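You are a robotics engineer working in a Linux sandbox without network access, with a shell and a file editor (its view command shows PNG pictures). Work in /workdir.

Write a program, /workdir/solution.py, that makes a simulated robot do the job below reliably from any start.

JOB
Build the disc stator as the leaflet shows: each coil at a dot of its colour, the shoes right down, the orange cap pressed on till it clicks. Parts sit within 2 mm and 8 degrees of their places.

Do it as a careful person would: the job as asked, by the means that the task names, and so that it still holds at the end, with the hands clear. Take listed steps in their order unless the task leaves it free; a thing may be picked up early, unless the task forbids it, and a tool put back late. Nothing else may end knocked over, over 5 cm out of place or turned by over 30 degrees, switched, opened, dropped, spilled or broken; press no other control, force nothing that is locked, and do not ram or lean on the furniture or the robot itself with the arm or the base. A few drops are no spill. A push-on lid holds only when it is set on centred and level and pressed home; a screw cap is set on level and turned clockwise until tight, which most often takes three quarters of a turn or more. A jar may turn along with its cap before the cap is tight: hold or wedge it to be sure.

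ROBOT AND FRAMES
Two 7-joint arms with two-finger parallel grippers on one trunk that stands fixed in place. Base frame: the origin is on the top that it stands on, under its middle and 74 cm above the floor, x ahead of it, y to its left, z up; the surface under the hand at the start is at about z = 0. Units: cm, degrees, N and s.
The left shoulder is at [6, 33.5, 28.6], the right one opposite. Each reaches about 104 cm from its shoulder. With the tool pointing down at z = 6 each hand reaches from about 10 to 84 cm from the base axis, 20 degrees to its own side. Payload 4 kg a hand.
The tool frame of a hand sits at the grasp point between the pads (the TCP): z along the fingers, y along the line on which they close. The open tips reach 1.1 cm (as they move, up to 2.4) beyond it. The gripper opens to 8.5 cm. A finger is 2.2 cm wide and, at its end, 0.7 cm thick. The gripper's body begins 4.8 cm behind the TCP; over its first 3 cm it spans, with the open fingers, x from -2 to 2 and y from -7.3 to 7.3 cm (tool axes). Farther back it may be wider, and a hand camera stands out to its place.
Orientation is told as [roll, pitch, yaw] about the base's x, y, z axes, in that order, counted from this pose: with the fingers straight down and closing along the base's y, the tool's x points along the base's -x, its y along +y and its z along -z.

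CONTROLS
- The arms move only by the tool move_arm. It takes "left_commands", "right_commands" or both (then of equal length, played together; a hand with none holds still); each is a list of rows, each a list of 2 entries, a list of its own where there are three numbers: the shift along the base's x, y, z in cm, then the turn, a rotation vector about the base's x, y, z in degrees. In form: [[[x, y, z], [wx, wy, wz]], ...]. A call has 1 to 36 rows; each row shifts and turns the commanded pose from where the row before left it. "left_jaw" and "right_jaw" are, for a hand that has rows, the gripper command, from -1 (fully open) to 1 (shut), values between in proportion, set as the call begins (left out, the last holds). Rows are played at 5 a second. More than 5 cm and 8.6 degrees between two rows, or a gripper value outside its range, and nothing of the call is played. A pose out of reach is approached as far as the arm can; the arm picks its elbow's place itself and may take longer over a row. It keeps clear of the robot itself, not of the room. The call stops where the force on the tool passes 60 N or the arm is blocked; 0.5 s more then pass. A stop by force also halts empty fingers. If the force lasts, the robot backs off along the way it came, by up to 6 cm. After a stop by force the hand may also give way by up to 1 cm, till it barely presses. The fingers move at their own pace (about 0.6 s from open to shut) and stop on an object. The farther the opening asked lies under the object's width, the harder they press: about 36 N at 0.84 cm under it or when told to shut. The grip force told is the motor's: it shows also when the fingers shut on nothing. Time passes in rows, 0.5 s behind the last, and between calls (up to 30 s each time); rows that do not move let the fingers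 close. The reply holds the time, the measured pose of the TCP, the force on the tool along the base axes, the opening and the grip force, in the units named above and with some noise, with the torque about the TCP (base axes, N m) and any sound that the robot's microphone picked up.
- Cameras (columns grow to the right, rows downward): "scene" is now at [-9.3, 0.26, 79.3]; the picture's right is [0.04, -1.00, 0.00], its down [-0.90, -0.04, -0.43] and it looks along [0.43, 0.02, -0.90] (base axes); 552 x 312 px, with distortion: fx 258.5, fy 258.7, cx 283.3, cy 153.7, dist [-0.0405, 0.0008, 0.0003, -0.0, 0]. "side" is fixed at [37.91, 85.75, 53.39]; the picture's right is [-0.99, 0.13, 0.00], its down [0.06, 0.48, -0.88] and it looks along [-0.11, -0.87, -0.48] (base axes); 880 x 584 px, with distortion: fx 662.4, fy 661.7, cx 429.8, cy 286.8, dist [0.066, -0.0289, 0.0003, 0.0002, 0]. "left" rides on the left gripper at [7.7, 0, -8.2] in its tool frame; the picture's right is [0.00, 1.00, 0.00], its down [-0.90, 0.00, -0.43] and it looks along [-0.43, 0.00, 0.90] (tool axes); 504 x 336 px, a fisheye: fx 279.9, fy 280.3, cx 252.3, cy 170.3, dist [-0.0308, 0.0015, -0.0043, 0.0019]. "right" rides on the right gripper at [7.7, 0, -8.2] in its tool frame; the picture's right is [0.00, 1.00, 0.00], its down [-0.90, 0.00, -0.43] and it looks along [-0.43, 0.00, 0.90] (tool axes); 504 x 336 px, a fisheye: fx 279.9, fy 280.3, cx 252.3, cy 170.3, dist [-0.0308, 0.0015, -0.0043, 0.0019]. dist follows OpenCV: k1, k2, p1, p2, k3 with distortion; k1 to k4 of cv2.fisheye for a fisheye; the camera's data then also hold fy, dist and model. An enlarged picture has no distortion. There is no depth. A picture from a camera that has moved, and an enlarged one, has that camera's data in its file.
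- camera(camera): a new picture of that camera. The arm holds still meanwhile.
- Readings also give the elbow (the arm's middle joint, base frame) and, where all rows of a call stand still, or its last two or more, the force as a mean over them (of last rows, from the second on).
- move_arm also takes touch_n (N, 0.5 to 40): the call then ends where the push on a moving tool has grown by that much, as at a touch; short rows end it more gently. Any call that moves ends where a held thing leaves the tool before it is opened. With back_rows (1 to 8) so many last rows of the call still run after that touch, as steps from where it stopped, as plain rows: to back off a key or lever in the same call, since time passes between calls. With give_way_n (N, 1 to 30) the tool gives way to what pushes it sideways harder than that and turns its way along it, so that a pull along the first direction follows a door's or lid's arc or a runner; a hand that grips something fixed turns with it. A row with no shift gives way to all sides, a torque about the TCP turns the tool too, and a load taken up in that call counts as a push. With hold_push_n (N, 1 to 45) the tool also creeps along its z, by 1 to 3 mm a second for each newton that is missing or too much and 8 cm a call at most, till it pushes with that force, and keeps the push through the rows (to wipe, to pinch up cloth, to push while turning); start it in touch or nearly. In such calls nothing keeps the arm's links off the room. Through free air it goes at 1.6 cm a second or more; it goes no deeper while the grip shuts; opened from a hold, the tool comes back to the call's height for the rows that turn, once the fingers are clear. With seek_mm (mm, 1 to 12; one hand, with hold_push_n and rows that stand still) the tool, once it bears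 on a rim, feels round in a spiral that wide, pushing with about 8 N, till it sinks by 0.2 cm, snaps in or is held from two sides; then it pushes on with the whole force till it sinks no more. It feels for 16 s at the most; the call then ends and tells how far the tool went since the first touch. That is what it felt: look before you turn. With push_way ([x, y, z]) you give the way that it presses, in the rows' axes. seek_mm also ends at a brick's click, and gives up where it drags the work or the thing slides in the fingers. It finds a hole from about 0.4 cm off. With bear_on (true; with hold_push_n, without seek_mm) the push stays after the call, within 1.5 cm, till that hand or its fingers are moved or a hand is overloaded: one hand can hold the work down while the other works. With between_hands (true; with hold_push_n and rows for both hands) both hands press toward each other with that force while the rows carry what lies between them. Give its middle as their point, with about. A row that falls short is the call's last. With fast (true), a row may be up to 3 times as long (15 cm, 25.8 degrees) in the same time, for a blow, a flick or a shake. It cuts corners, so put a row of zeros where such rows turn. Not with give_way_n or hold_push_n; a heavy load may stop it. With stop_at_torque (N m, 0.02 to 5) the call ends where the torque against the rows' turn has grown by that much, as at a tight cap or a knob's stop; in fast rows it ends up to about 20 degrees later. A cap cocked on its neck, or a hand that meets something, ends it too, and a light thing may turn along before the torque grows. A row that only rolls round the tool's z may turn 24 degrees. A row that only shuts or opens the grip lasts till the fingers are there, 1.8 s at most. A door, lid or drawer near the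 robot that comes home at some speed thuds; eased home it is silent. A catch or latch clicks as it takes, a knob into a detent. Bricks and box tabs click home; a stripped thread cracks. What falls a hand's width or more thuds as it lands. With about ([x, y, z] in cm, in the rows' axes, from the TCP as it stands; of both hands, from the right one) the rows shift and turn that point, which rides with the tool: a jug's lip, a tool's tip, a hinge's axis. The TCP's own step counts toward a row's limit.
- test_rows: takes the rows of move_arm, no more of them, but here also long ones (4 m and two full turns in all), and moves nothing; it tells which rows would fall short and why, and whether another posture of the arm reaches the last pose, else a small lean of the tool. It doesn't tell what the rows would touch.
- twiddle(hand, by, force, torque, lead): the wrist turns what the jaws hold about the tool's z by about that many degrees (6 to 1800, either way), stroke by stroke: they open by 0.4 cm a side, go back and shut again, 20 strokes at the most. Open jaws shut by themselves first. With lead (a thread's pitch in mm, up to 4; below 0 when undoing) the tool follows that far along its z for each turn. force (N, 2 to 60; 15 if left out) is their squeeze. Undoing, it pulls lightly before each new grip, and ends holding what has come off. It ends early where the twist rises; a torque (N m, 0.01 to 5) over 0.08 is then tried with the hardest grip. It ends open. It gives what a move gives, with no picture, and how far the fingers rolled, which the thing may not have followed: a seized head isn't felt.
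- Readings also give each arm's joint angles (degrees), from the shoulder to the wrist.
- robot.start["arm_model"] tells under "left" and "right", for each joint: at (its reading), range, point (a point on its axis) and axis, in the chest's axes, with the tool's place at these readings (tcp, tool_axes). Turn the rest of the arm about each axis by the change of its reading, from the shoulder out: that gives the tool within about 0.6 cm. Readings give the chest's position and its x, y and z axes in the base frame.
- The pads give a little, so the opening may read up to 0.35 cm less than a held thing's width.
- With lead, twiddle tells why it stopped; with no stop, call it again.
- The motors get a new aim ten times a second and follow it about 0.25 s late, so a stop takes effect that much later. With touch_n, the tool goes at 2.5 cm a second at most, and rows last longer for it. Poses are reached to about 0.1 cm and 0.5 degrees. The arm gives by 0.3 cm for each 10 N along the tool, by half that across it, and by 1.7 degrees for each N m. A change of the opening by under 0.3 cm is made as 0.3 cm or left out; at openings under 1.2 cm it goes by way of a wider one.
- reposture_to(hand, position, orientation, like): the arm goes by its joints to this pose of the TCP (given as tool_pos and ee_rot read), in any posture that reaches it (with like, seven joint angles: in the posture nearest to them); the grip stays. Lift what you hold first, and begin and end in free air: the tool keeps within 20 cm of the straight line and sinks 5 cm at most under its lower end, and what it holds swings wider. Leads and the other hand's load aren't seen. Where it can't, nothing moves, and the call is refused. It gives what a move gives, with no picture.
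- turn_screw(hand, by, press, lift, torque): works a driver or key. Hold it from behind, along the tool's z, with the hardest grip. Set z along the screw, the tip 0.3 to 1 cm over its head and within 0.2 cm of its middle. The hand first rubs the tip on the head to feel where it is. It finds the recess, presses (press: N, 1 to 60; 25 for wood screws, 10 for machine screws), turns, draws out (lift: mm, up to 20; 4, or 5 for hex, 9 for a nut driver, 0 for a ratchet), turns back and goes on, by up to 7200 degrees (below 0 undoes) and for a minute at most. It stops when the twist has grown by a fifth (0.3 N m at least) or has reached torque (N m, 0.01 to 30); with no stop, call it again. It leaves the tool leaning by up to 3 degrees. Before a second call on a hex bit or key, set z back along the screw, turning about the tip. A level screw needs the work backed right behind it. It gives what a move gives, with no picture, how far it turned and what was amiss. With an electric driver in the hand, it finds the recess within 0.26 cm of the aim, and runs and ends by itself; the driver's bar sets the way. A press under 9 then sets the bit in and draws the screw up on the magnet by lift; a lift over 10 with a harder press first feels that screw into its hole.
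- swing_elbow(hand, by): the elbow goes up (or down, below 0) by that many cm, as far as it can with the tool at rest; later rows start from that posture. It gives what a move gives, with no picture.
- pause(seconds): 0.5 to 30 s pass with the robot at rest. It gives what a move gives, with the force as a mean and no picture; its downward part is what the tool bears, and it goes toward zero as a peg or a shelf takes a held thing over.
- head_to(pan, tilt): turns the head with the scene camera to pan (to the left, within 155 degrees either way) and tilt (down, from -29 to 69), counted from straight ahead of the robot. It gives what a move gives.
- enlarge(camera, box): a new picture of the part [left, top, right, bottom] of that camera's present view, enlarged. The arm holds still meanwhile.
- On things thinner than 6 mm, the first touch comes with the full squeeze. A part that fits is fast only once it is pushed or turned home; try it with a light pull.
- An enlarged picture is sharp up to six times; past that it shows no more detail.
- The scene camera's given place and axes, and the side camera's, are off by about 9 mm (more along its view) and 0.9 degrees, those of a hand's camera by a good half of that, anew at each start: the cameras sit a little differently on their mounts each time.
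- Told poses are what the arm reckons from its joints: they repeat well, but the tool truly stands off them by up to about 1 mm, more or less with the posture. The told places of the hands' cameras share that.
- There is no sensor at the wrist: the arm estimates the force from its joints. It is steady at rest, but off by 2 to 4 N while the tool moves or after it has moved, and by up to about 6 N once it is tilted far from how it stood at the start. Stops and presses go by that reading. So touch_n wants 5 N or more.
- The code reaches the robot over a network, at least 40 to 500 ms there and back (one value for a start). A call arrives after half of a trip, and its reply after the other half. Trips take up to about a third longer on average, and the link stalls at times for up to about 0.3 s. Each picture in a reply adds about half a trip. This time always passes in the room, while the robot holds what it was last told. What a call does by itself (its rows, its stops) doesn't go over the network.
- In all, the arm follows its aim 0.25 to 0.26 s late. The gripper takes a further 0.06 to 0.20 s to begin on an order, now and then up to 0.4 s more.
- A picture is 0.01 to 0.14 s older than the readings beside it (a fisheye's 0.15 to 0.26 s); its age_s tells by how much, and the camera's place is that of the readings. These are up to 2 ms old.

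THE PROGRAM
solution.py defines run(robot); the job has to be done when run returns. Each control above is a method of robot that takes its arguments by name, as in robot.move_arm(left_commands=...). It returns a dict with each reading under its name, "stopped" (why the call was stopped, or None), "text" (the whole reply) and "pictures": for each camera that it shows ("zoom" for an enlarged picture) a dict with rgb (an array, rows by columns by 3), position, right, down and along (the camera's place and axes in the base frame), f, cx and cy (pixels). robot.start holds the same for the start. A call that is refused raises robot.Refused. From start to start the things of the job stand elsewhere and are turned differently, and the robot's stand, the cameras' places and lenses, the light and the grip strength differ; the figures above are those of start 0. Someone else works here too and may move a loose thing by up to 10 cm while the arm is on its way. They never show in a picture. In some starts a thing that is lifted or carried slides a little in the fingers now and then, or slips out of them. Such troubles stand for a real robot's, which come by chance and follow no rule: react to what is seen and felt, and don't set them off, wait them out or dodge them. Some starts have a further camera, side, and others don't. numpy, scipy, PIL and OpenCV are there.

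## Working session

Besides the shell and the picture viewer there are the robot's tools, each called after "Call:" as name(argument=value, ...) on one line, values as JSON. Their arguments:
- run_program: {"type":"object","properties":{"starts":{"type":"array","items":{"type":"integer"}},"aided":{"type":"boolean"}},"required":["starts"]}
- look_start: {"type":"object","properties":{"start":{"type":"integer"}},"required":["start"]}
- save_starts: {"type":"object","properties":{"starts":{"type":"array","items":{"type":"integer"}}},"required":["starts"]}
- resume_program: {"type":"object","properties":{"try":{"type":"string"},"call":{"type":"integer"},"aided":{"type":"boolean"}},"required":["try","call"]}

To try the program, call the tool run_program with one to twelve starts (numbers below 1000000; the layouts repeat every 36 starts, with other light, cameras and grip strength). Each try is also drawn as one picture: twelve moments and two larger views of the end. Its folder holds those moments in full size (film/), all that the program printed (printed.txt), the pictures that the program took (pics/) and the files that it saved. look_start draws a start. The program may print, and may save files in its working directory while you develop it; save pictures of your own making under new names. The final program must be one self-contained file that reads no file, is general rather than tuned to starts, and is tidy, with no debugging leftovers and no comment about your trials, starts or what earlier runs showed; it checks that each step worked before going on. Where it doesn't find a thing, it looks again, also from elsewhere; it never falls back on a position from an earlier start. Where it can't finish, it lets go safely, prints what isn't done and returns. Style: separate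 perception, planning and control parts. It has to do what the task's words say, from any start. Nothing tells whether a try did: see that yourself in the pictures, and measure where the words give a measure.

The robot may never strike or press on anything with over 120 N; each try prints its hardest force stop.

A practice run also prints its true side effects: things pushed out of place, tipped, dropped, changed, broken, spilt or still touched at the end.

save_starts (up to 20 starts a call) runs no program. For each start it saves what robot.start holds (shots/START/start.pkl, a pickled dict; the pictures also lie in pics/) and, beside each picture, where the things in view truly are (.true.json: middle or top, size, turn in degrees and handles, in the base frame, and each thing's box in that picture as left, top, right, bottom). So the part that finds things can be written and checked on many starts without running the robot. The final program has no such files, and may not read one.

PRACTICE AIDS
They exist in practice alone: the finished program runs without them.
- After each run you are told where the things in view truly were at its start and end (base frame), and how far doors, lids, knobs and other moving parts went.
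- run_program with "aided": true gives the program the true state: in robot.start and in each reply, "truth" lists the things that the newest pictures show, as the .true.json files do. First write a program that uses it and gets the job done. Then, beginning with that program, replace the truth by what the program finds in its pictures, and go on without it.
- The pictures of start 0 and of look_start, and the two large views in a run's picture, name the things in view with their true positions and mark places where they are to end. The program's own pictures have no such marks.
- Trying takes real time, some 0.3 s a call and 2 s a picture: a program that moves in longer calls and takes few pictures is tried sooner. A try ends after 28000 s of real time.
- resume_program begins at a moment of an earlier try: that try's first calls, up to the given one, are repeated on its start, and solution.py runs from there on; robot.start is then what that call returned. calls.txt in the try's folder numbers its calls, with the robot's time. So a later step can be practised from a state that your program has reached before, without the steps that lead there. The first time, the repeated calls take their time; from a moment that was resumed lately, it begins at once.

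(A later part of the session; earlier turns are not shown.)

```bash
cd /workdir && cat src/s0* src/s1* src/s2*
```

```text
"""Builds the disc stator: disc, six coils, six pole shoes, connection ring, lock cap.

The parts are found with the head and hand cameras and measured by fitting their
outlines to the pictures. Each is taken from above, aligned with the yoke in one
picture that shows both, lowered by touch and checked. A part that lies badly is
first stood upright on a free spot. Units are cm, degrees and N; poses are 4 x 4.
"""
import contextlib
import itertools
from dataclasses import dataclass
from functools import cached_property, partial

import cv2
import numpy as np
from scipy.optimize import least_squares
from scipy.spatial import Delaunay
from scipy.spatial.transform import Rotation

# =============================================================================
# Geometry
# =============================================================================

X, Y, Z = np.eye(3)
TOOL_DOWN = np.diag([-1.0, 1.0, -1.0])
HANDS = ("left", "right")


def turn(axis, degrees):
    """Rotation matrices about a unit axis, for one angle or an array of them."""
    angle = np.radians(np.asarray(degrees, float))[..., None, None]
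    k = np.cross(np.eye(3), np.asarray(axis, float))
    return np.eye(3) + np.sin(angle) * k + (1 - np.cos(angle)) * (k @ k)


def spin(vector):
    """Rotation matrices of rotation vectors."""
    return Rotation.from_rotvec(vector, degrees=True).as_matrix()


def spin_of(rotation):
    """Rotation vectors of rotation matrices."""
    return Rotation.from_matrix(rotation).as_rotvec(degrees=True)


def make_pose(position=(0, 0, 0), rotation=np.eye(3)):
    position = np.asarray(position, float)
    pose = np.zeros(np.broadcast_shapes(position.shape[:-1], rotation.shape[:-2]) + (4, 4))
    pose[..., :3, :3], pose[..., :3, 3], pose[..., 3, 3] = rotation, position, 1
    return pose


def flat_pose(x, y, z=0.0, yaw=0.0):
    return make_pose((x, y, z), turn(Z, yaw))


def shifted(pose, shift):
    """The pose moved along the base axes."""
    return make_pose(pose[..., :3, 3] + shift, pose[..., :3, :3])


def inverse(pose):
    return np.linalg.inv(pose)


def carry(pose, points):
    """Points given in the pose's frame, told in the frame around it."""
    return points @ np.swapaxes(pose[..., :3, :3], -1, -2) + pose[..., None, :3, 3]


def unit(vector):
    return vector / np.maximum(np.linalg.norm(vector, axis=-1, keepdims=True), 1e-9)


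def wrap(degrees):
    return (degrees + 180) % 360 - 180


def yaw_of(pose):
    return np.degrees(np.arctan2(pose[..., 1, 0], pose[..., 0, 0]))


def tilt_of(pose):
    return np.degrees(np.arccos(np.clip(pose[..., 2, 2], -1, 1)))


def distance(a, b):
    """Distance between two poses or points, seen from above."""
    a, b = (np.asarray(v)[:2, 3] if np.ndim(v) == 2 else np.asarray(v)[:2] for v in (a, b))
    return float(np.linalg.norm(a - b))


def angle_between(a, b):
    return float(np.linalg.norm(spin_of(a[:3, :3] @ b[:3, :3].T)))


def grid(reach, step):
    """Level shifts that cover a round patch."""
    line = np.arange(-np.floor(reach / step), np.floor(reach / step) + 1) * step
    shifts = np.array([(x, y, 0.0) for x in line for y in line])
    return shifts[np.linalg.norm(shifts, axis=1) <= reach + 1e-6]


# =============================================================================
# The things of the job
# =============================================================================

FLANK = 24.0            # slant of the flanks of teeth, coils and shoes
TOOTH_RADIUS = 4.2
TOOTH_TOP = 3.9
POST_TOP = 5.3
PLATE_TOP = 1.4
DOT_RADIUS = 6.6
TRAY_TOP = 1.6
TRAY_FLOOR = 0.4
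SLOTS = [flat_pose(0, 0, 0, 60 * k) @ flat_pose(TOOTH_RADIUS, 0) for k in range(6)]
COIL_COLOURS = ("red", "yellow", "blue")


def circle(radius, corners=24):
    return radius * turn(Z, np.arange(corners) * 360 / corners)[:, :2, 0]


def oblong(half_x, half_y):
    return np.array([(1, -1), (1, 1), (-1, 1), (-1, -1)]) * (half_x, half_y)


def wedge(half_depth, half_width, corner):
    """A trapezoid with round corners and its wide side toward +x."""
    slant = np.radians(FLANK)
    outline = []
    for x, first, last, count in ((1, 0, 90 + FLANK, 6), (-1, 90 + FLANK, 180, 4)):
        x *= half_depth - corner
        y = half_width + x * np.tan(slant) - corner / np.cos(slant)
        outline.append((x, y) + corner * turn(Z, np.linspace(first, last, count))[:, :2, 0])
    half = np.vstack(outline)
    return np.vstack([half, half[::-1] * (1, -1)])


def placed(outline, pose):
    return outline @ pose[:2, :2].T + pose[:2, 3]


def along_outline(outline, step):
    """Evenly spread points of a counter-clockwise outline, and its outward normals there."""
    sides = np.roll(outline, -1, 0) - outline
    ends = np.cumsum(np.linalg.norm(sides, axis=1))
    count = max(8, round(ends[-1] / step))
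    at = (np.arange(count) + 0.5) * ends[-1] / count
    k = np.searchsorted(ends, at)
    way = unit(sides[k])
    return outline[k] + sides[k] - way * (ends[k] - at)[:, None], way[:, ::-1] * (1, -1)


def clip_rays(normals, offsets, start, way):
    """The stretch of each ray start + t * way that lies behind all the planes."""
    room, rate = offsets - start @ normals.T, way @ normals.T
    t = room / np.where(np.abs(rate) < 1e-9, 1e-9, rate)
    return np.where(rate < -1e-9, t, -np.inf).max(-1), np.where(rate < -1e-9, np.inf, t).min(-1)


def walls(outline):
    normals = unit(np.roll(outline, -1, 0) - outline)[:, ::-1] * (1, -1)
    return normals, (normals * outline).sum(1)


@dataclass
class Prism:
    """An upright block with a convex outline and convex holes."""
    outline: np.ndarray
    bottom: float
    top: float
    holes: tuple = ()
    foot: bool = True       # whether its lower edges show
    head: bool = True       # whether its upper edges show
    sides: bool = False     # whether the contours of its wall show
    bevel: float = 0.0
    coat: str = ""          # the paint of its wall, where that and its top differ from the rest

    def rims(self):
        """Its level edges that show: outline, whether their wall faces outward, height, way of their face."""
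        for shows, z, up in ((self.head, self.top, 1), (self.foot, self.bottom, -1)):
            if shows:
                yield self.outline, 1, z - self.bevel * (up > 0), up
                yield from ((hole, -1, z, up) for hole in self.holes)

    def edges(self, step):
        """Rows of: point, direction, the normals of its two faces, how plain it is when both show."""
        for outline, outward, z, up in self.rims():
            for point, (x, y) in zip(*along_outline(outline, step)):
                yield *point, z, -y, x, 0, outward * x, outward * y, 0, 0, 0, up, 0.4
        normals = walls(self.outline)[0]
        for z in np.arange(self.bottom + step, self.top - step / 2, step) if self.sides else ():
            for corner, after, before in zip(self.outline, normals, np.roll(normals, 1, 0)):
                yield *corner, z, 0, 0, 1, *after, 0, *before, 0, 0.0

    def skin(self, paint, inset):
        """Rows of: a point on one of its faces, the normal there, the paint there."""
        for point, normal in zip(*along_outline(self.outline, 0.5)):
            if self.head and not self.coat:
                yield (*(point - inset * normal), self.top), Z, paint
            if self.foot:
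                yield (*(point - inset * normal), self.bottom), -Z, paint
            yield (*point, (self.top + self.bottom) / 2), (*(0.5 * min(1, self.top - self.bottom) * normal), 0), \
                self.coat or paint

    def blocks(self, start, way):
        """Whether rays of unit direction run through its material."""
        near, far = clip_rays(*walls(self.outline), start[..., :2], way[..., :2])
        heights = np.array([self.top - self.bevel, -self.bottom])
        low, high = clip_rays(np.array([Z, -Z]), heights, start, way)
        near, far = np.maximum(np.maximum(near, low), 0), np.minimum(far, high)
        depth = far - near
        for hole in self.holes:
            low, high = clip_rays(*walls(hole), start[..., :2], way[..., :2])
            depth = depth - np.maximum(np.minimum(far, high) - np.maximum(near, low), 0)
        return depth > 0.02


@dataclass(eq=False)
class Shape:
    """A rigid thing; its frame stands under its middle when it is upright."""
    name: str
    paint: str
    prisms: list
    step: float = 0.25              # spacing of the edge points
    period: float = 360.0           # the turn after which it looks the same; 0 if round
    marks: tuple = ()               # flat outlines, each with its height
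    topples: tuple = ()             # other ways to lie: (direction, angle) of the tilt
    pinch: float = 0.0              # height down to which the finger tips take it
    grip: Prism = None              # where they take it, if not by its first prism
    reversible: bool = False        # whether it is the same upside down

    def __post_init__(self):
        rows = [row for prism in self.prisms for row in prism.edges(self.step)]
        for outline, z in self.marks:
            rows += [(*p, z, -y, x, 0, *Z, *Z, 1) for p, (x, y) in zip(*along_outline(outline, self.step / 2))]
        self.points, self.tangents, *self.faces, self.crease = np.split(np.array(rows, float), [3, 6, 9, 12], 1)
        skin = [row for prism in self.prisms for row in prism.skin(self.paint, 0.8 * min(self.step, 1))]
        self.skin, self.skin_normals, self.skin_paints = map(np.array, zip(*skin))
        self.corners = np.array([(*c, z) for p in self.prisms for c in p.outline for z in (p.bottom, p.top)])
        self.grip = self.grip or self.prisms[0]
        self.widest = max(self.grip, *self.prisms, key=lambda prism: prism.outline.max())
        self.half = np.abs(self.corners).max(0)[:2]
        self.height = self.corners[:, 2].max()
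        self.middle = Z * self.height / 2
        self.radius = np.linalg.norm(self.corners - self.middle, axis=1).max()

    def blocks(self, start, way):
        return np.any([prism.blocks(start, way) for prism in self.prisms], axis=0)

    def edge_weights(self, eye):
        """How plainly each edge point shows from eyes in its own frame: 0 hidden, 1 on its contour."""
        way = unit(eye[..., None, :] - self.points)
        one, other = ((way * normals).sum(-1) > 0 for normals in self.faces)
        weights = np.where(one & other, self.crease[:, 0], 1.0) * (one | other)
        facing = np.nonzero(weights)
        weights[facing] *= ~self.blocks(self.points[facing[-1]], way[facing])
        return weights

    def lying(self, rotation, x, y, floor=0.0):
        """Its poses with these rotations, on a floor, with its middle over a point."""
        low = (self.corners @ np.swapaxes(rotation, -1, -2))[..., 2].min(-1)
        position = (x, y, floor) - (rotation @ self.middle) * (1, 1, 0) - low[..., None] * Z
        return make_pose(position, rotation)

    def tilted(self, directions, angle, step):
        """Its rotations with a tilt toward some of its own directions, at all yaws."""
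        yaws = turn(Z, np.arange(0, 360 if self.period or angle < 180 else 1, step))
        return np.concatenate([yaws @ turn(turn(Z, direction) @ Y, angle) for direction in directions])

    @cached_property
    def rests(self):
        """For each way in which it can rest, the upright first: its rotations, finely enough for a first match."""
        upright = turn(Z, np.arange(0, max(self.period, 1), min(12.0, 36.0 / self.radius)))
        return [upright] + [self.tilted([direction], angle, 12) for direction, angle in self.topples]

    @cached_property
    def leanings(self):
        """The same for the ways in which it may lean on other things."""
        angles = (14,) if self.radius > 5 else (18, 36, 54, 72) if self.reversible else (18, 36, 72, 90, 115, 150)
        return [self.tilted(np.arange(0, max(self.period, 1), 45), angle, 18) for angle in angles]


SHOE_PLATE = wedge(1.32, 1.8, 0.905)
SIDES = (0, 90 + FLANK, 180, 270 - FLANK)

YOKE = Shape("yoke", "plain", [
    Prism(circle(6.98, 48), 0.6, PLATE_TOP, foot=False),
    Prism(circle(0.955), PLATE_TOP, POST_TOP, foot=False, bevel=0.08),
    *[Prism(placed(wedge(0.89, 1.277, 0.52), slot), PLATE_TOP, TOOTH_TOP,
            (placed(wedge(0.533, 0.888, 0.18), slot),), foot=False, bevel=0.03) for slot in SLOTS]],
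    step=0.4, period=60,
    marks=[(circle(0.375) + DOT_RADIUS * slot[:2, 0], PLATE_TOP) for slot in SLOTS])
NEST = Shape("nest", "plain", [Prism(oblong(7.85, 8.7), 0, 0.6, foot=False)], step=1.0, period=180,
             marks=[(circle(6.98, 48), PLATE_TOP)])
COVER = Shape("stator's room", "plain", [Prism(circle(7.5), 0, 4.0)], step=5)
TRAY = Shape("tray", "beige", [Prism(oblong(5.7, 8.4), 0, TRAY_TOP), Prism(oblong(5.7, 9.9), 0, TRAY_FLOOR)],
             step=1.0, marks=[(SHOE_PLATE + (x, y), 2.1) for x in (-2.55, 3.45) for y in (-5.5, 0, 5.5)])
DISC = Shape("insulating disc", "plain", [
    Prism(circle(1.49), 0.25, 1.4, (circle(0.985),), foot=False),
    Prism(circle(6.05, 48), 0, 0.25, [placed(wedge(0.933, 1.326, 0.563), slot) for slot in SLOTS], foot=False)],
    step=0.4, period=60, pinch=0.55)
FLANGE, BORE = wedge(1.62, 2.08, 1.25), (wedge(0.968, 1.387, 0.624),)
COILS = {colour: Shape(f"{colour} coil", colour, [
    Prism(FLANGE, 2.0, 2.2, BORE, foot=False), Prism(FLANGE, 0, 0.2, BORE, head=False),
    Prism(wedge(1.52, 1.97, 1.15), 0.2, 2.0, BORE, foot=False, head=False, sides=True, coat="orange")],
    topples=[(side, 90) for side in SIDES[:3]], pinch=1.25, grip=Prism(FLANGE, 0, 2.2), reversible=True)
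    for colour in COIL_COLOURS}
SHOE = Shape("pole shoe", "grey", [
    Prism(SHOE_PLATE, 1.16, 1.8, sides=True, bevel=0.09), Prism(wedge(0.47, 0.82, 0.03), 0, 1.16, sides=True)],
    topples=[(side, 52) for side in SIDES] + [(0, 180)], pinch=1.32)
RING = Shape("connection ring", "green", [
    Prism(circle(1.41), 0.25, 1.3, (circle(1.0),), foot=False, sides=True),
    Prism(circle(2.4), 0, 0.25, (circle(1.0),), coat="green")],
    period=0, topples=[(0, 180)], pinch=0.65)
CAP = Shape("lock cap", "orange", [
    Prism(circle(1.455), 0, 1.2, (circle(0.97),), head=False, sides=True),
    Prism(circle(1.31), 1.2, 1.5, foot=False, bevel=0.04)],
    step=0.2, period=0, topples=[(0, 90), (0, 180)], pinch=0.6, grip=Prism(circle(1.44), 0, 1.5))
PARTS = [DISC, *COILS.values(), SHOE, RING, CAP]
NEEDED = {DISC: 1, **dict.fromkeys(COILS.values(), 2), SHOE: 6, RING: 1, CAP: 1}

# The leaflet is a board that leans back from its lower edge, with its face toward -x.
LEAFLET = Shape("leaflet", "plain", [Prism(oblong(15.8, 21.0), -0.3, 0, foot=False)], step=1.5)
LEAFLET_LEAN = make_pose(rotation=turn(Y, -57.0)) @ flat_pose(15.8, 0)


@dataclass(eq=False)
class Thing:
    shape: Shape
    pose: np.ndarray
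    score: float = 1.0      # how well the pictures bore it out
    doubt: float = 0.0      # how far off its place may be
    evidence: float = 0.0   # the score, weighed by how much of it showed
    setbacks: int = 0       # how often the hand has come for it
< truncated lines 336-388 >
... 1.4, 0))
    finger = [(x, y + 0.35, tip - 0.35, 0.35) for x in (-0.75, 0, 0.75)]
    finger += [(x, y + 0.65, tip - back, 0.7) for x in (-0.4, 0.4) for back in (1.3, 2.4, 3.5)]
    finger += [(0, y + 1.6, tip - 5.2, 1.9), (0, 3.4 + 0.21 * opening, -5.5, 2.2), (0, 2.5, -7.5, 3.0)]
    body = [(0, 0, -z, 4.4) for z in (11, 16, 21, 26, 31)]
    body += [(8.3, 0, -9.4, 2.1), (5.5, 0, -11, 2.0), (4.6, 0, -15.5, 3.2), (-3.8, 0, -9.2, 2.5)]
    return np.vstack([finger, np.array(finger) * (1, -1, 1, 1), body])


# =============================================================================
# Perception: measuring things in pictures
# =============================================================================

FINEST = 27.0       # pixels to a centimetre; finer pictures are shrunk, which evens out their grain
# Paints as: hue, spread of the hue, least saturation.
HUES = {"red": (0, 11, 0.45), "orange": (22, 9, 0.6), "yellow": (45, 12, 0.55), "green": (140, 40, 0.3),
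        "blue": (216, 18, 0.42), "beige": (45, 30, 0.08)}


def likeness(rgb, paint):
    """How much each colour of an array looks like a paint, from 0 to 1."""
    hsv = cv2.cvtColor(np.asarray(rgb, np.float32).reshape(-1, 1, 3), cv2.COLOR_RGB2HSV)
    hue, saturation, value = hsv.reshape(np.shape(rgb)).T
    if paint == "plain":
        return np.clip((0.5 - saturation) / 0.15, 0, 1).T
    if paint == "grey":
        return (np.clip((0.19 - saturation) / 0.07, 0, 1) * np.interp(value, (28, 46, 190, 230), (0, 1, 1, 0))).T
    middle, spread, least = HUES[paint]
    like = np.clip(2 - 1.5 * np.abs(wrap(hue - middle)) / spread, 0, 1)
    like *= np.clip(0.5 + 2.5 * (saturation / least - 1), 0, 1) * np.clip(value / 15 - 1, 0, 1)
    return like.T


def tint_of(picture):
    """A camera's colour cast, from a picture that mostly shows the grey table."""
    rgb = np.asarray(picture["rgb"], np.float32).reshape(-1, 3) + 1
    return np.median(rgb / rgb.mean(1, keepdims=True), axis=0)


def edge_field(colours):
    """Two maps whose product with (cos 2a, sin 2a) tells how plainly a sharp edge faces the direction a."""
    def slopes(blur):
        smooth = cv2.GaussianBlur(colours, (0, 0), blur)
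        return np.array([cv2.Sobel(smooth, cv2.CV_32F, k, 1 - k, scale=1 / 8) for k in (1, 0)])

    fine = slopes(0.6)
    (xx, yy), xy = np.square(fine).sum(3), (fine[0] * fine[1]).sum(2)
    energy = xx + yy + 1e-6
    sharp = np.minimum(energy, np.square(fine - slopes(3.0)).sum((0, 3)))
    grain = np.clip(np.percentile(sharp[::3, ::3], 30), 0.1, 4)
    strength = sharp / (sharp + 9 * grain) / energy
    return np.dstack([(xx - yy) * strength, 2 * xy * strength]).astype(np.float32)


def doubled(ways):
    """The (cos 2a, sin 2a) of unit vectors."""
    return np.stack([ways[..., 0] ** 2 - ways[..., 1] ** 2, 2 * ways[..., 0] * ways[..., 1]], -1)


def sample(image, pixels):
    pixels = np.clip(pixels, -1e4, 1e4).astype(np.float32)
    values = cv2.remap(image, pixels.reshape(len(pixels), -1, 2), None, cv2.INTER_LINEAR,
                       borderMode=cv2.BORDER_REPLICATE)
    return values.reshape(*pixels.shape[:-1], -1)


class View:
    """A picture and the camera that took it."""

    def __init__(self, picture, tint, correction=np.eye(4), tool=None, screens=()):
        axes = Rotation.from_matrix(np.transpose([picture[k] for k in ("right", "down", "along")]))
        self.told = make_pose(picture["position"], axes.as_matrix())
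        self.pose = correction @ self.told
        rgb = np.asarray(picture["rgb"], np.float32) / tint
        shrink = min(1.0, FINEST * (self.eye[2] - 2) / max(-self.pose[2, 2], 0.5) / picture["f"])
        self.size = np.rint(np.array(rgb.shape[1::-1]) * shrink).astype(int)
        self.rgb = cv2.GaussianBlur(cv2.resize(rgb, self.size, interpolation=cv2.INTER_AREA), (0, 0), 0.7)
        shrink = self.size / rgb.shape[1::-1]
        self.focal = shrink * (picture["f"], picture.get("fy", picture["f"]))
        self.centre = shrink * (picture["cx"] + 0.5, picture["cy"] + 0.5) - 0.5
        self.fisheye = picture.get("model") == "fisheye"
        self.dist = np.asarray(picture.get("dist", np.zeros(5)))
        self.tool = tool            # the pose of the hand that carries the camera
        self.screens = screens      # that hand's fingers

    @property
    def eye(self):
        return self.pose[:3, 3]

    @cached_property
    def edges(self):
        return edge_field(self.rgb)

    def bend(self, flat):
        """The lens's effect on ideal picture coordinates."""
        r = np.maximum(np.linalg.norm(flat, axis=-1, keepdims=True), 1e-9)
        if self.fisheye:
            angle = np.arctan(r)
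            return flat * angle / r * np.polyval([*self.dist[3::-1], 1], angle ** 2)
        return flat * np.polyval([self.dist[1], self.dist[0], 1], np.minimum(r, 2.5) ** 2)

    def project(self, points, pose=None):
        pose = self.pose if pose is None else pose
        local = (points - pose[:3, 3]) @ pose[:3, :3]
        return self.bend(local[..., :2] / np.maximum(local[..., 2:], 1e-3)) * self.focal + self.centre

    def on_level(self, pixels, z):
        """Where the rays through pixels meet a level plane."""
        bent = flat = (np.asarray(pixels, float) - self.centre) / self.focal
        for _ in range(30):
            flat = flat + bent - self.bend(flat)
        rays = np.concatenate([flat, np.ones_like(flat[..., :1])], -1) @ self.pose[:3, :3].T
        return self.eye + rays * (z - self.eye[2]) / np.minimum(rays[..., 2:], -1e-3)

    def shows(self, points, border=3):
        pixels = self.project(points)
        return np.all((pixels > border) & (pixels < self.size - 1 - border), axis=-1)

    def clear(self, points, others=()):
        """Which points are in the picture and not behind a finger or one of the other things."""
        clear = self.shows(points)
        for thing in (*self.screens, *others):
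            clear &= ~thing.hides(points, self.eye)
        return clear

    def scale(self, point):
        """Pixels to a centimetre at a point."""
        return self.focal[0] / np.linalg.norm(point - self.eye)

    def colours(self, pixels):
        return sample(self.rgb, pixels)

    def plan_view(self, centre, half, cell):
        """The picture laid on the level plane through centre: colours and points, x along the columns."""
        line = np.arange(-half, half + 1) * cell
        points = centre + np.stack([*np.meshgrid(line, line), np.zeros((len(line),) * 2)], -1)
        blur = 0.45 * np.sqrt(max((cell * self.scale(centre)) ** 2 - 1, 0.1))
        return sample(cv2.GaussianBlur(self.rgb, (0, 0), blur), self.project(points)), points

    def edges_near(self, pixels, normals, reach):
        """The plainest edge along each normal: how far off it lies, and its strength from 0 to 1."""
        steps = np.arange(-reach - 1.5, reach + 1.6, 0.5)
        line = pixels[:, None] + steps[:, None] * normals[:, None]
        aside = (normals[:, ::-1] * (1, -1))[:, None]
        profile = np.mean([self.colours(line + k * aside) for k in (-1.5, 0, 1.5)], axis=0)
        slope, steps = np.linalg.norm(profile[:, 2:] - profile[:, :-2], axis=2), steps[1:-1]
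        low, peak, high = slope[:, :-2], slope[:, 1:-1], slope[:, 2:]
        strength = peak / (peak + 5) * ((peak >= low) & (peak > high))
        offsets = steps[1:-1] + 0.25 * (low - high) / np.minimum(low - 2 * peak + high, -1e-6)
        best = np.argmax(strength ** 2 * np.exp(-0.5 * (steps[1:-1] / reach) ** 2), axis=1)
        rows = np.arange(len(pixels))
        return np.clip(offsets[rows, best], -reach - 1, reach + 1), strength[rows, best]


@dataclass
class Trace:
    """A thing's edge points, and where one picture shows them."""
    view: View
    points: np.ndarray      # in the thing's frame
    pixels: np.ndarray
    normals: np.ndarray
    weights: np.ndarray

    def misses(self, pose, camera=None):
        return ((self.view.project(carry(pose, self.points), camera) - self.pixels) * self.normals).sum(1)


def outline_in(view, thing, others):
    """The edge points of a thing that a view should show: indices, weights, pixels, normals there."""
    shape, pose = thing.shape, thing.pose
    points = carry(pose, shape.points)
    weights = shape.edge_weights(carry(inverse(pose), view.eye[None])[0]) * view.clear(points, others)
    seen = np.flatnonzero(weights)
    pixels = view.project(points[seen])
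    way = unit(view.project(points[seen] + 0.01 * shape.tangents[seen] @ pose[:3, :3].T) - pixels)
    return seen, weights[seen], pixels, way[:, ::-1] * (1, -1)


def trace(view, thing, others, reach):
    seen, weights, pixels, normals = outline_in(view, thing, others)
    offsets, strength = view.edges_near(pixels, normals, reach) if len(seen) else np.zeros((2, 0))
    return Trace(view, thing.shape.points[seen], pixels + offsets[:, None] * normals, normals, weights * strength)


def fit(views, thing, slack, others=(), axes=np.eye(3), reach=0.3):
    """The thing, moved so that its edges meet those in the pictures.

    slack tells how far it may plausibly shift along and turn about the axes.
    """
    def moved(change):
        rotation = spin(axes @ change[3:])
        return make_pose(thing.middle + axes @ change[:3], rotation) @ shifted(thing.pose, -thing.middle)

    change, nudges = np.zeros(6), np.diag([0.01] * 3 + [0.2] * 3)
    stiffness = np.diag(1 / np.square(slack))
    if not thing.shape.period:
        axis = thing.pose[:3, 2] @ axes
        stiffness[3:, 3:] += 100 * np.outer(axis, axis)
    for share in (1.0, 0.7, 0.45, 0.3, 0.15, 0.0):
        now = Thing(thing.shape, moved(change))
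        reaches = [max(1.5, share * reach * view.scale(now.middle)) for view in views]
        traces = [trace(view, now, others, pixels) for view, pixels in zip(views, reaches)]
        weights = np.concatenate([t.weights for t in traces])
        noise = np.concatenate([np.full(len(t.weights), 0.4 * pixels) for t, pixels in zip(traces, reaches)])

        def misses(change):
            return np.concatenate([t.misses(moved(change)) for t in traces]) / noise

        slopes = np.transpose([(misses(change + nudge) - misses(change)) / nudge.sum() for nudge in nudges])
        for _ in range(4):
            miss = misses(change)
            weighted = slopes.T * (0.25 * weights / (1 + miss ** 2))
            change = change - np.linalg.solve(weighted @ slopes + stiffness, weighted @ miss + stiffness @ change)
    found = Thing(thing.shape, moved(change))
    scores, amounts = np.transpose([support(view, found, others) for view in views])
    found.score, found.evidence = scores.min(), scores @ np.sqrt(amounts)
    return found


def support(view, thing, others=()):
    """How well a picture bears out a thing's edges, from 0 to 1, and how much of them it shows.

    A small thing has to be borne out on all sides and in all directions.
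    """
    seen, weights, pixels, normals = outline_in(view, thing, others)
    if len(seen) < 10:
        return 0.0, 0.0
    play = max(0.7, 0.035 * view.scale(thing.middle))
    places = pixels[:, None] + np.array([-play, 0, play])[:, None] * normals[:, None]
    along = (normals[:, ::-1] * (1, -1))[:, None]
    field = np.mean([sample(view.edges, places + k * along) for k in (-1.5, 0, 1.5)], axis=0)
    agreement = (field * doubled(normals)[:, None]).sum(2).max(1)
    score = agreement @ weights / weights.sum()
    if thing.shape.radius < 5:
        ways = turn(Z, np.arange(0, 360, 30))[:, :2, 0]
        for sectors in (np.maximum(ways @ unit(pixels - view.project(thing.middle)).T, 0), ways @ normals.T):
            sectors = sectors ** 6 * weights + 1e-9
            levels = np.maximum(sectors @ agreement / sectors.sum(1), 0)
            score = min(score, 1 / np.average(1 / (levels + 0.15), weights=np.sqrt(sectors.sum(1))) - 0.15)
    whole = thing.shape.edge_weights(carry(inverse(thing.pose), view.eye[None])[0]).sum()
    return score * min(1, weights.sum() / (0.6 * whole)), weights.sum()


def painted(view, thing, others=()):
    """The share of a thing's faces that has the right paint."""
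    shape = thing.shape
    points, normals = carry(thing.pose, shape.skin), shape.skin_normals @ thing.pose[:3, :3].T
    weights = np.maximum((unit(view.eye - points) * normals).sum(1), 0) * view.clear(points, [thing, *others])
    colours = view.colours(view.project(points))
    like = sum(likeness(colours, paint) * (shape.skin_paints == paint) for paint in set(shape.skin_paints))
    own = shape.skin_paints == shape.paint
    return float(min(like @ weights / (weights.sum() + 0.01), 2 * (like * own) @ weights / (own @ weights + 0.01)))


def smoothness(view, thing):
    """How free a thing's picture is of edges that are not its own, from 0 to 1."""
    pixels = outline_in(view, thing, ())[2]
    if len(pixels) < 10:
        return 0.0
    centre = view.project(thing.middle)
    inside = np.concatenate([centre + share * (pixels - centre) for share in (0.2, 0.4, 0.6, 0.8)])
    apart = np.linalg.norm(inside[:, None] - pixels, axis=2).min(1) > 2 + 0.15 * view.scale(thing.middle)
    strength = np.linalg.norm(sample(view.edges, inside), axis=1)
    return float(1 - np.square(strength) @ apart / (apart.sum() + 10))


def guesses(view, shape, centre, reach, rotations, floor, count):
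    """The poses near a point, in the given rotations, whose edges best match a picture."""
    centre = np.array([*centre[:2], floor + shape.height / 2])
    cell = max(1.0 / view.scale(centre), shape.radius / 30)
    poses = shape.lying(rotations, *centre[:2], floor)
    weights = shape.edge_weights(carry(inverse(poses), view.eye[None])[:, 0])

    def laid_flat(points):
        rays = carry(poses, points) - view.eye
        return (view.eye + rays * (centre[2] - view.eye[2]) / rays[..., 2:] - centre)[..., :2] / cell

    flat = laid_flat(shape.points)
    way = unit(laid_flat(shape.points + 0.01 * shape.tangents) - flat)
    facing = -doubled(way) * (weights / np.sqrt(weights.sum(1, keepdims=True)))[..., None]
    half, steps = int(np.abs(flat).max()) + 2, int(reach / cell) + 1
    colours, points = view.plan_view(centre, half + steps, cell)
    field = cv2.GaussianBlur(edge_field(colours), (0, 0), 0.8) * view.shows(points)[..., None]
    best, which = np.full((2 * steps + 1,) * 2, -1.0, np.float32), np.zeros((2 * steps + 1,) * 2, int)
    for k, spots in enumerate(np.rint(flat).astype(int) + half):
        pattern = np.zeros((2 * half + 1, 2 * half + 1, 2), np.float32)
        np.add.at(pattern, (spots[:, 1], spots[:, 0]), facing[k])
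        scores = cv2.matchTemplate(field, pattern, cv2.TM_CCORR)
        which[scores > best] = k
        best = np.maximum(best, scores)
    peaks = np.argwhere(best >= cv2.dilate(best, np.ones((5, 5))))
    peaks = peaks[np.argsort(-best[tuple(peaks.T)])[:count]]
    return [shifted(poses[which[row, column]], ((column - steps) * cell, (row - steps) * cell, 0))
            for row, column in peaks]
```

```bash
cd /workdir && sed -n 228,294p src/s1*; cat src/s3*
```

```text
    shape: Shape
    pose: np.ndarray
    score: float = 1.0      # how well the pictures bore it out
    doubt: float = 0.0      # how far off its place may be
    evidence: float = 0.0   # the score, weighed by how much of it showed
    setbacks: int = 0       # how often the hand has come for it

    @property
    def middle(self):
        return carry(self.pose, self.shape.middle[None])[0]

    @property
    def upright(self):
        return tilt_of(self.pose) < 8

    @property
    def convincing(self):
        return self.score > (0.8 if self.shape is DISC else 0.55)

    def levelled(self, floors):
        """Its pose, set level if it stands upright, and onto the nearest floor if that is near."""
        pose = self.pose
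        if self.shape.reversible and tilt_of(pose) > 90:
            pose = pose @ make_pose(rotation=turn(X, 180))
        pose = self.shape.lying(pose[:3, :3] if tilt_of(pose) > 8 else turn(Z, yaw_of(pose)), *self.middle[:2])
        low = self.middle[2] - Thing(self.shape, pose).middle[2]
        floor = min(floors, key=lambda z: abs(z - low), default=low)
        return shifted(pose, Z * (floor if abs(floor - low) < 0.6 else low))

    def hides(self, points, eye):
        local = inverse(self.pose)
        points, eye = carry(local, points), carry(local, eye[None])
        return self.shape.blocks(points, unit(eye - points))


# =============================================================================
# The hand
# =============================================================================

CAMERA = np.array([7.7, 0.0, -8.2])     # in the tool's frame
HALF_FINGER = 1.1
FINGER = Shape("finger", "plain", [     # from the middle of its tip's inner edge, outward along +y
    Prism(oblong(1.2, 0.42) + (0, 0.37), -3.9, 0.05), Prism(oblong(0.9, 0.7) + (0, 0.7), -3.9, -0.5),
    Prism(oblong(2.0, 2.0) + (0, 1.7), -10, -3.6)], step=2)


def finger_reach(opening):
    """How far the finger tips stand beyond the tool's point."""
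    return np.sqrt(5.715 ** 2 - (opening / 2 - 0.63) ** 2) - 3.295


def fingers(tool, opening):
    tip = make_pose((0, opening / 2, finger_reach(opening)))
    return [Thing(FINGER, tool @ flat_pose(0, 0, 0, yaw) @ tip) for yaw in (0, 180)]


def hand_balls(opening):
    """Balls (x, y, z, radius) in the tool's frame that cover the hand and the wrist."""
    y, tip = opening / 2, finger_reach(max(opening - 1.4, 0))
    finger = [(x, y + 0.35, tip - 0.35, 0.35) for x in (-0.75, 0, 0.75)]
    finger += [(x, y + 0.65, tip - back, 0.7) for x in (-0.4, 0.4) for back in (1.3, 2.4, 3.5)]
    finger += [(0, y + 1.6, tip - 5.2, 1.9), (0, 3.4 + 0.21 * opening, -5.5, 2.2), (0, 2.5, -7.5, 3.0)]
    body = [(0, 0, -z, 4.4) for z in (11, 16, 21, 26, 31)]
    body += [(8.3, 0, -9.4, 2.1), (5.5, 0, -11, 2.0), (4.6, 0, -15.5, 3.2), (-3.8, 0, -9.2, 2.5)]
    return np.vstack([finger, np.array(finger) * (1, -1, 1, 1), body])


# =============================================================================
# Perception: finding things
# =============================================================================

RESTING = (1.0, 1.0, 0.1, 1.5, 1.5, 10.0)       # slack of a thing on a known floor
LOOSE = (1.0, 1.0, 0.6, 6.0, 6.0, 10.0)         # slack where the floor is not sure
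PROPPED = (1.0, 1.0, 0.8, 12.0, 12.0, 12.0)     # slack of a thing that leans on others


def matches(view, shape, centre, reach, others=(), floors=(0.0,), rests=None, slack=RESTING):
    """Ways in which a thing of this shape may lie near a point, the best first; upright unless rests are given."""
    found = []
    for floor, rotations in itertools.product(floors, rests or shape.rests[:1]):
        upright = rotations is shape.rests[0]
        for pose in guesses(view, shape, centre, reach, rotations, floor, 3 if upright else 2):
            thing = Thing(shape, pose)
            if painted(view, thing, others) > 0.15:
                play = slack if upright else np.maximum(slack, (0, 0, 0, 4, 4, 0))
                found.append(judged([view], fit([view], thing, play, others, reach=0.15 * shape.radius ** 0.8), others))
    return sorted(found, key=credit, reverse=True)


def judged(views, thing, others):
    """The fitted thing, marked down where its faces do not look as they should."""
    grey = thing.shape.paint == "grey"
    looks = np.mean([min(1.0, painted(view, thing, others) / (0.85 if grey else 0.5))
                     * (smoothness(view, thing) if grey else 1) for view in views]) ** 2
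    return Thing(thing.shape, thing.pose, thing.score * looks, evidence=thing.evidence * looks)


def credit(thing):
    return thing.evidence * (1.0 if thing.upright else 0.9)


def refit(view, thing, slack, others, axes):
    """A held thing's pose, also where it has slid or turned in the fingers."""
    slips = [(x, z, tilt) for x in (0, -0.4, 0.4) for z in (0, 0.4, 0.8, -0.4) for tilt in (0, -9, 9)]
    best = None
    for x, z, tilt in sorted(slips, key=lambda slip: abs(slip[0]) + abs(slip[1]) + abs(slip[2]) / 20):
        slip = make_pose(thing.middle + axes @ (x, 0, z), spin(tilt * axes[:, 1]))
        found = fit([view], Thing(thing.shape, slip @ shifted(thing.pose, -thing.middle)), slack, others, axes, 0.35)
        if best is None or found.score > best.score + 0.04:
            best = found
        if best.score > 0.62:
            break
    return best


def enclosure(field, near, far):
    """How well each pixel is enclosed by edges that face it from between two distances."""
    logs = []
    for way in turn(Z, np.arange(0, 360, 30))[:, :2, 0]:
        ray = np.zeros((2 * int(far) + 3,) * 2, np.uint8)
        cv2.line(ray, *(np.rint(int(far) + 1 + length * way).astype(int) for length in (near, far)), 1)
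        facing = cv2.dilate(field @ doubled(way).astype(np.float32), ray)
        logs.append(np.log(np.clip(facing, 0.04, 0.5)))
    return np.exp(np.mean(logs, axis=0))


def blobs(view, shape, centre, radius, others, count, floor=0.0):
    """The likeliest places of a shape within radius of a point: patches of its paint, with edges all round."""
    cell = max(shape.radius / 18, 0.8 / view.scale(centre))
    size = shape.radius / cell
    level = np.array([*centre[:2], floor + 0.7 * shape.height])
    colours, points = view.plan_view(level, int(radius / cell + 1.5 * size), cell)
    paint = likeness(colours, shape.paint) * view.shows(points)
    if shape.paint == "grey":
        field = cv2.GaussianBlur(edge_field(colours), (0, 0), 1.0)
        contrast = enclosure(field, 0.4 * size, size) * cv2.GaussianBlur(paint, (0, 0), 0.25 * size) ** 2
        contrast = cv2.GaussianBlur(contrast, (0, 0), 0.12 * size) - 0.12
    else:
        contrast = cv2.GaussianBlur(paint, (0, 0), 0.5 * size) - cv2.GaussianBlur(paint, (0, 0), 1.1 * size)
    peak = (contrast >= cv2.dilate(contrast, np.ones((int(1.4 * size) | 1,) * 2))) & (contrast > 0.025)
    places = points[peak][np.argsort(-contrast[peak])]
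    places = places[np.linalg.norm(places[:, :2] - centre[:2], axis=1) < radius]
    return places[view.clear(places, others) & view.clear(view.on_level(view.project(places), floor), others)][:count]


def distinct(things):
    """The things that do not overlap a better one, the best first."""
    kept = []
    for thing in sorted(things, key=lambda thing: -thing.score):
        if all(distance(thing.middle, other.middle) > 0.8 * (thing.shape.half.min() + other.shape.half.min())
               for other in kept):
            kept.append(thing)
    return kept


def sightings(view, shape, centre, radius, others=(), count=5, rests=None, slack=RESTING):
    """The things of a shape that a picture shows on the table within radius of a point."""
    if shape.radius > 5:
        return distinct(matches(view, shape, centre, radius, others))
    found = [matches(view, shape, place, 0.6 * shape.radius, others, rests=rests, slack=slack)[:1]
             for place in blobs(view, shape, centre, radius, others, count)]
    return distinct(sum(found, []))


def tiles(pixels, size, zoom=3.3):
    """Overlapping boxes, each to be enlarged, that cover the given pixels of a picture."""
    box = size / zoom
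    low, high = pixels.min(0), pixels.max(0)
    counts = np.ceil((high - low - box) / (0.82 * box)).astype(int) + 1
    lines = [np.clip(np.linspace(low[k], high[k] - box[k], max(1, counts[k])), 0, size[k] - box[k]) for k in (0, 1)]
    corners = [np.array(corner) for corner in itertools.product(*lines)]
    return [(*corner, *(corner + box)) for corner in corners
            if np.all((pixels > corner + 0.1 * box) & (pixels < corner + 0.9 * box), axis=1).sum() > 2]


def find_leaflet(view, nest):
    """The leaflet, which stands near the nest and faces it."""
    poses = np.array([flat_pose(*nest.pose[:2, 3], 0, yaw) @ flat_pose(away, aside) @ LEAFLET_LEAN
                      for yaw in range(0, 360, 3) for away in np.arange(12, 34, 1.5)
                      for aside in np.arange(-12, 13, 1.5)])
    points = carry(poses, LEAFLET.points)
    pixels = view.project(points)
    way = unit(view.project(carry(poses, LEAFLET.points + 0.01 * LEAFLET.tangents)) - pixels)
    columns, rows = np.clip(np.rint(pixels), 0, view.size - 1).astype(int).transpose(2, 0, 1)
    facing = -(cv2.GaussianBlur(view.edges, (0, 0), 1.4)[rows, columns] * doubled(way)).sum(-1)
    scores = (facing * view.shows(points)).mean(1)
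    found = [fit([view], Thing(LEAFLET, pose), (3, 3, 0.3, 0.7, 0.7, 5), reach=1.5)
             for pose in poses[np.argsort(-scores)[:15]]]
    return max(found, key=lambda thing: thing.score)


def dot_colours(views, yoke):
    """The colour of each tooth's dot; there are two of each."""
    dots = carry(yoke.pose, np.array([DOT_RADIUS * slot[:3, 0] + (PLATE_TOP + 0.01) * Z for slot in SLOTS]))
    votes = {colour: sum(likeness(view.colours(view.project(dots)), colour) * view.clear(dots, [yoke])
                         for view in views) for colour in COIL_COLOURS}
    return max(set(itertools.permutations(COIL_COLOURS * 2)),
               key=lambda order: sum(votes[colour][k] for k, colour in enumerate(order)))


def calibrate(views, yokes, others):
    """How a hand's camera sits off its told place, in the tool's frame, and the yoke's pose.

    Each view comes with the yoke as it was fitted in that view alone.
    """
    traces = [trace(view, yoke, others, 1.5) for view, yoke in zip(views, yokes)]
    first = yokes[0].pose
    steps = [round(wrap(yaw_of(yoke.pose) - yaw_of(first)) / 60) * 60 for yoke in yokes]

    def unpack(x):
        return make_pose(x[:3], spin(x[3:6])), flat_pose(x[6], x[7], 0, x[8])

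    def misses(x):
        mount, pose = unpack(x)
        rows = [t.misses(pose @ flat_pose(0, 0, 0, step), t.view.tool @ mount @ inverse(t.view.tool) @ t.view.told)
                * np.sqrt(t.weights) for t, step in zip(traces, steps)]
        return np.concatenate([*rows, x[:6]])

    start = [0, 0, 0, 0, 0, 0, *first[:2, 3], yaw_of(first)]
    solution = least_squares(misses, start, loss="soft_l1")
    return *unpack(solution.x), float(np.median(np.abs(solution.fun)))
```

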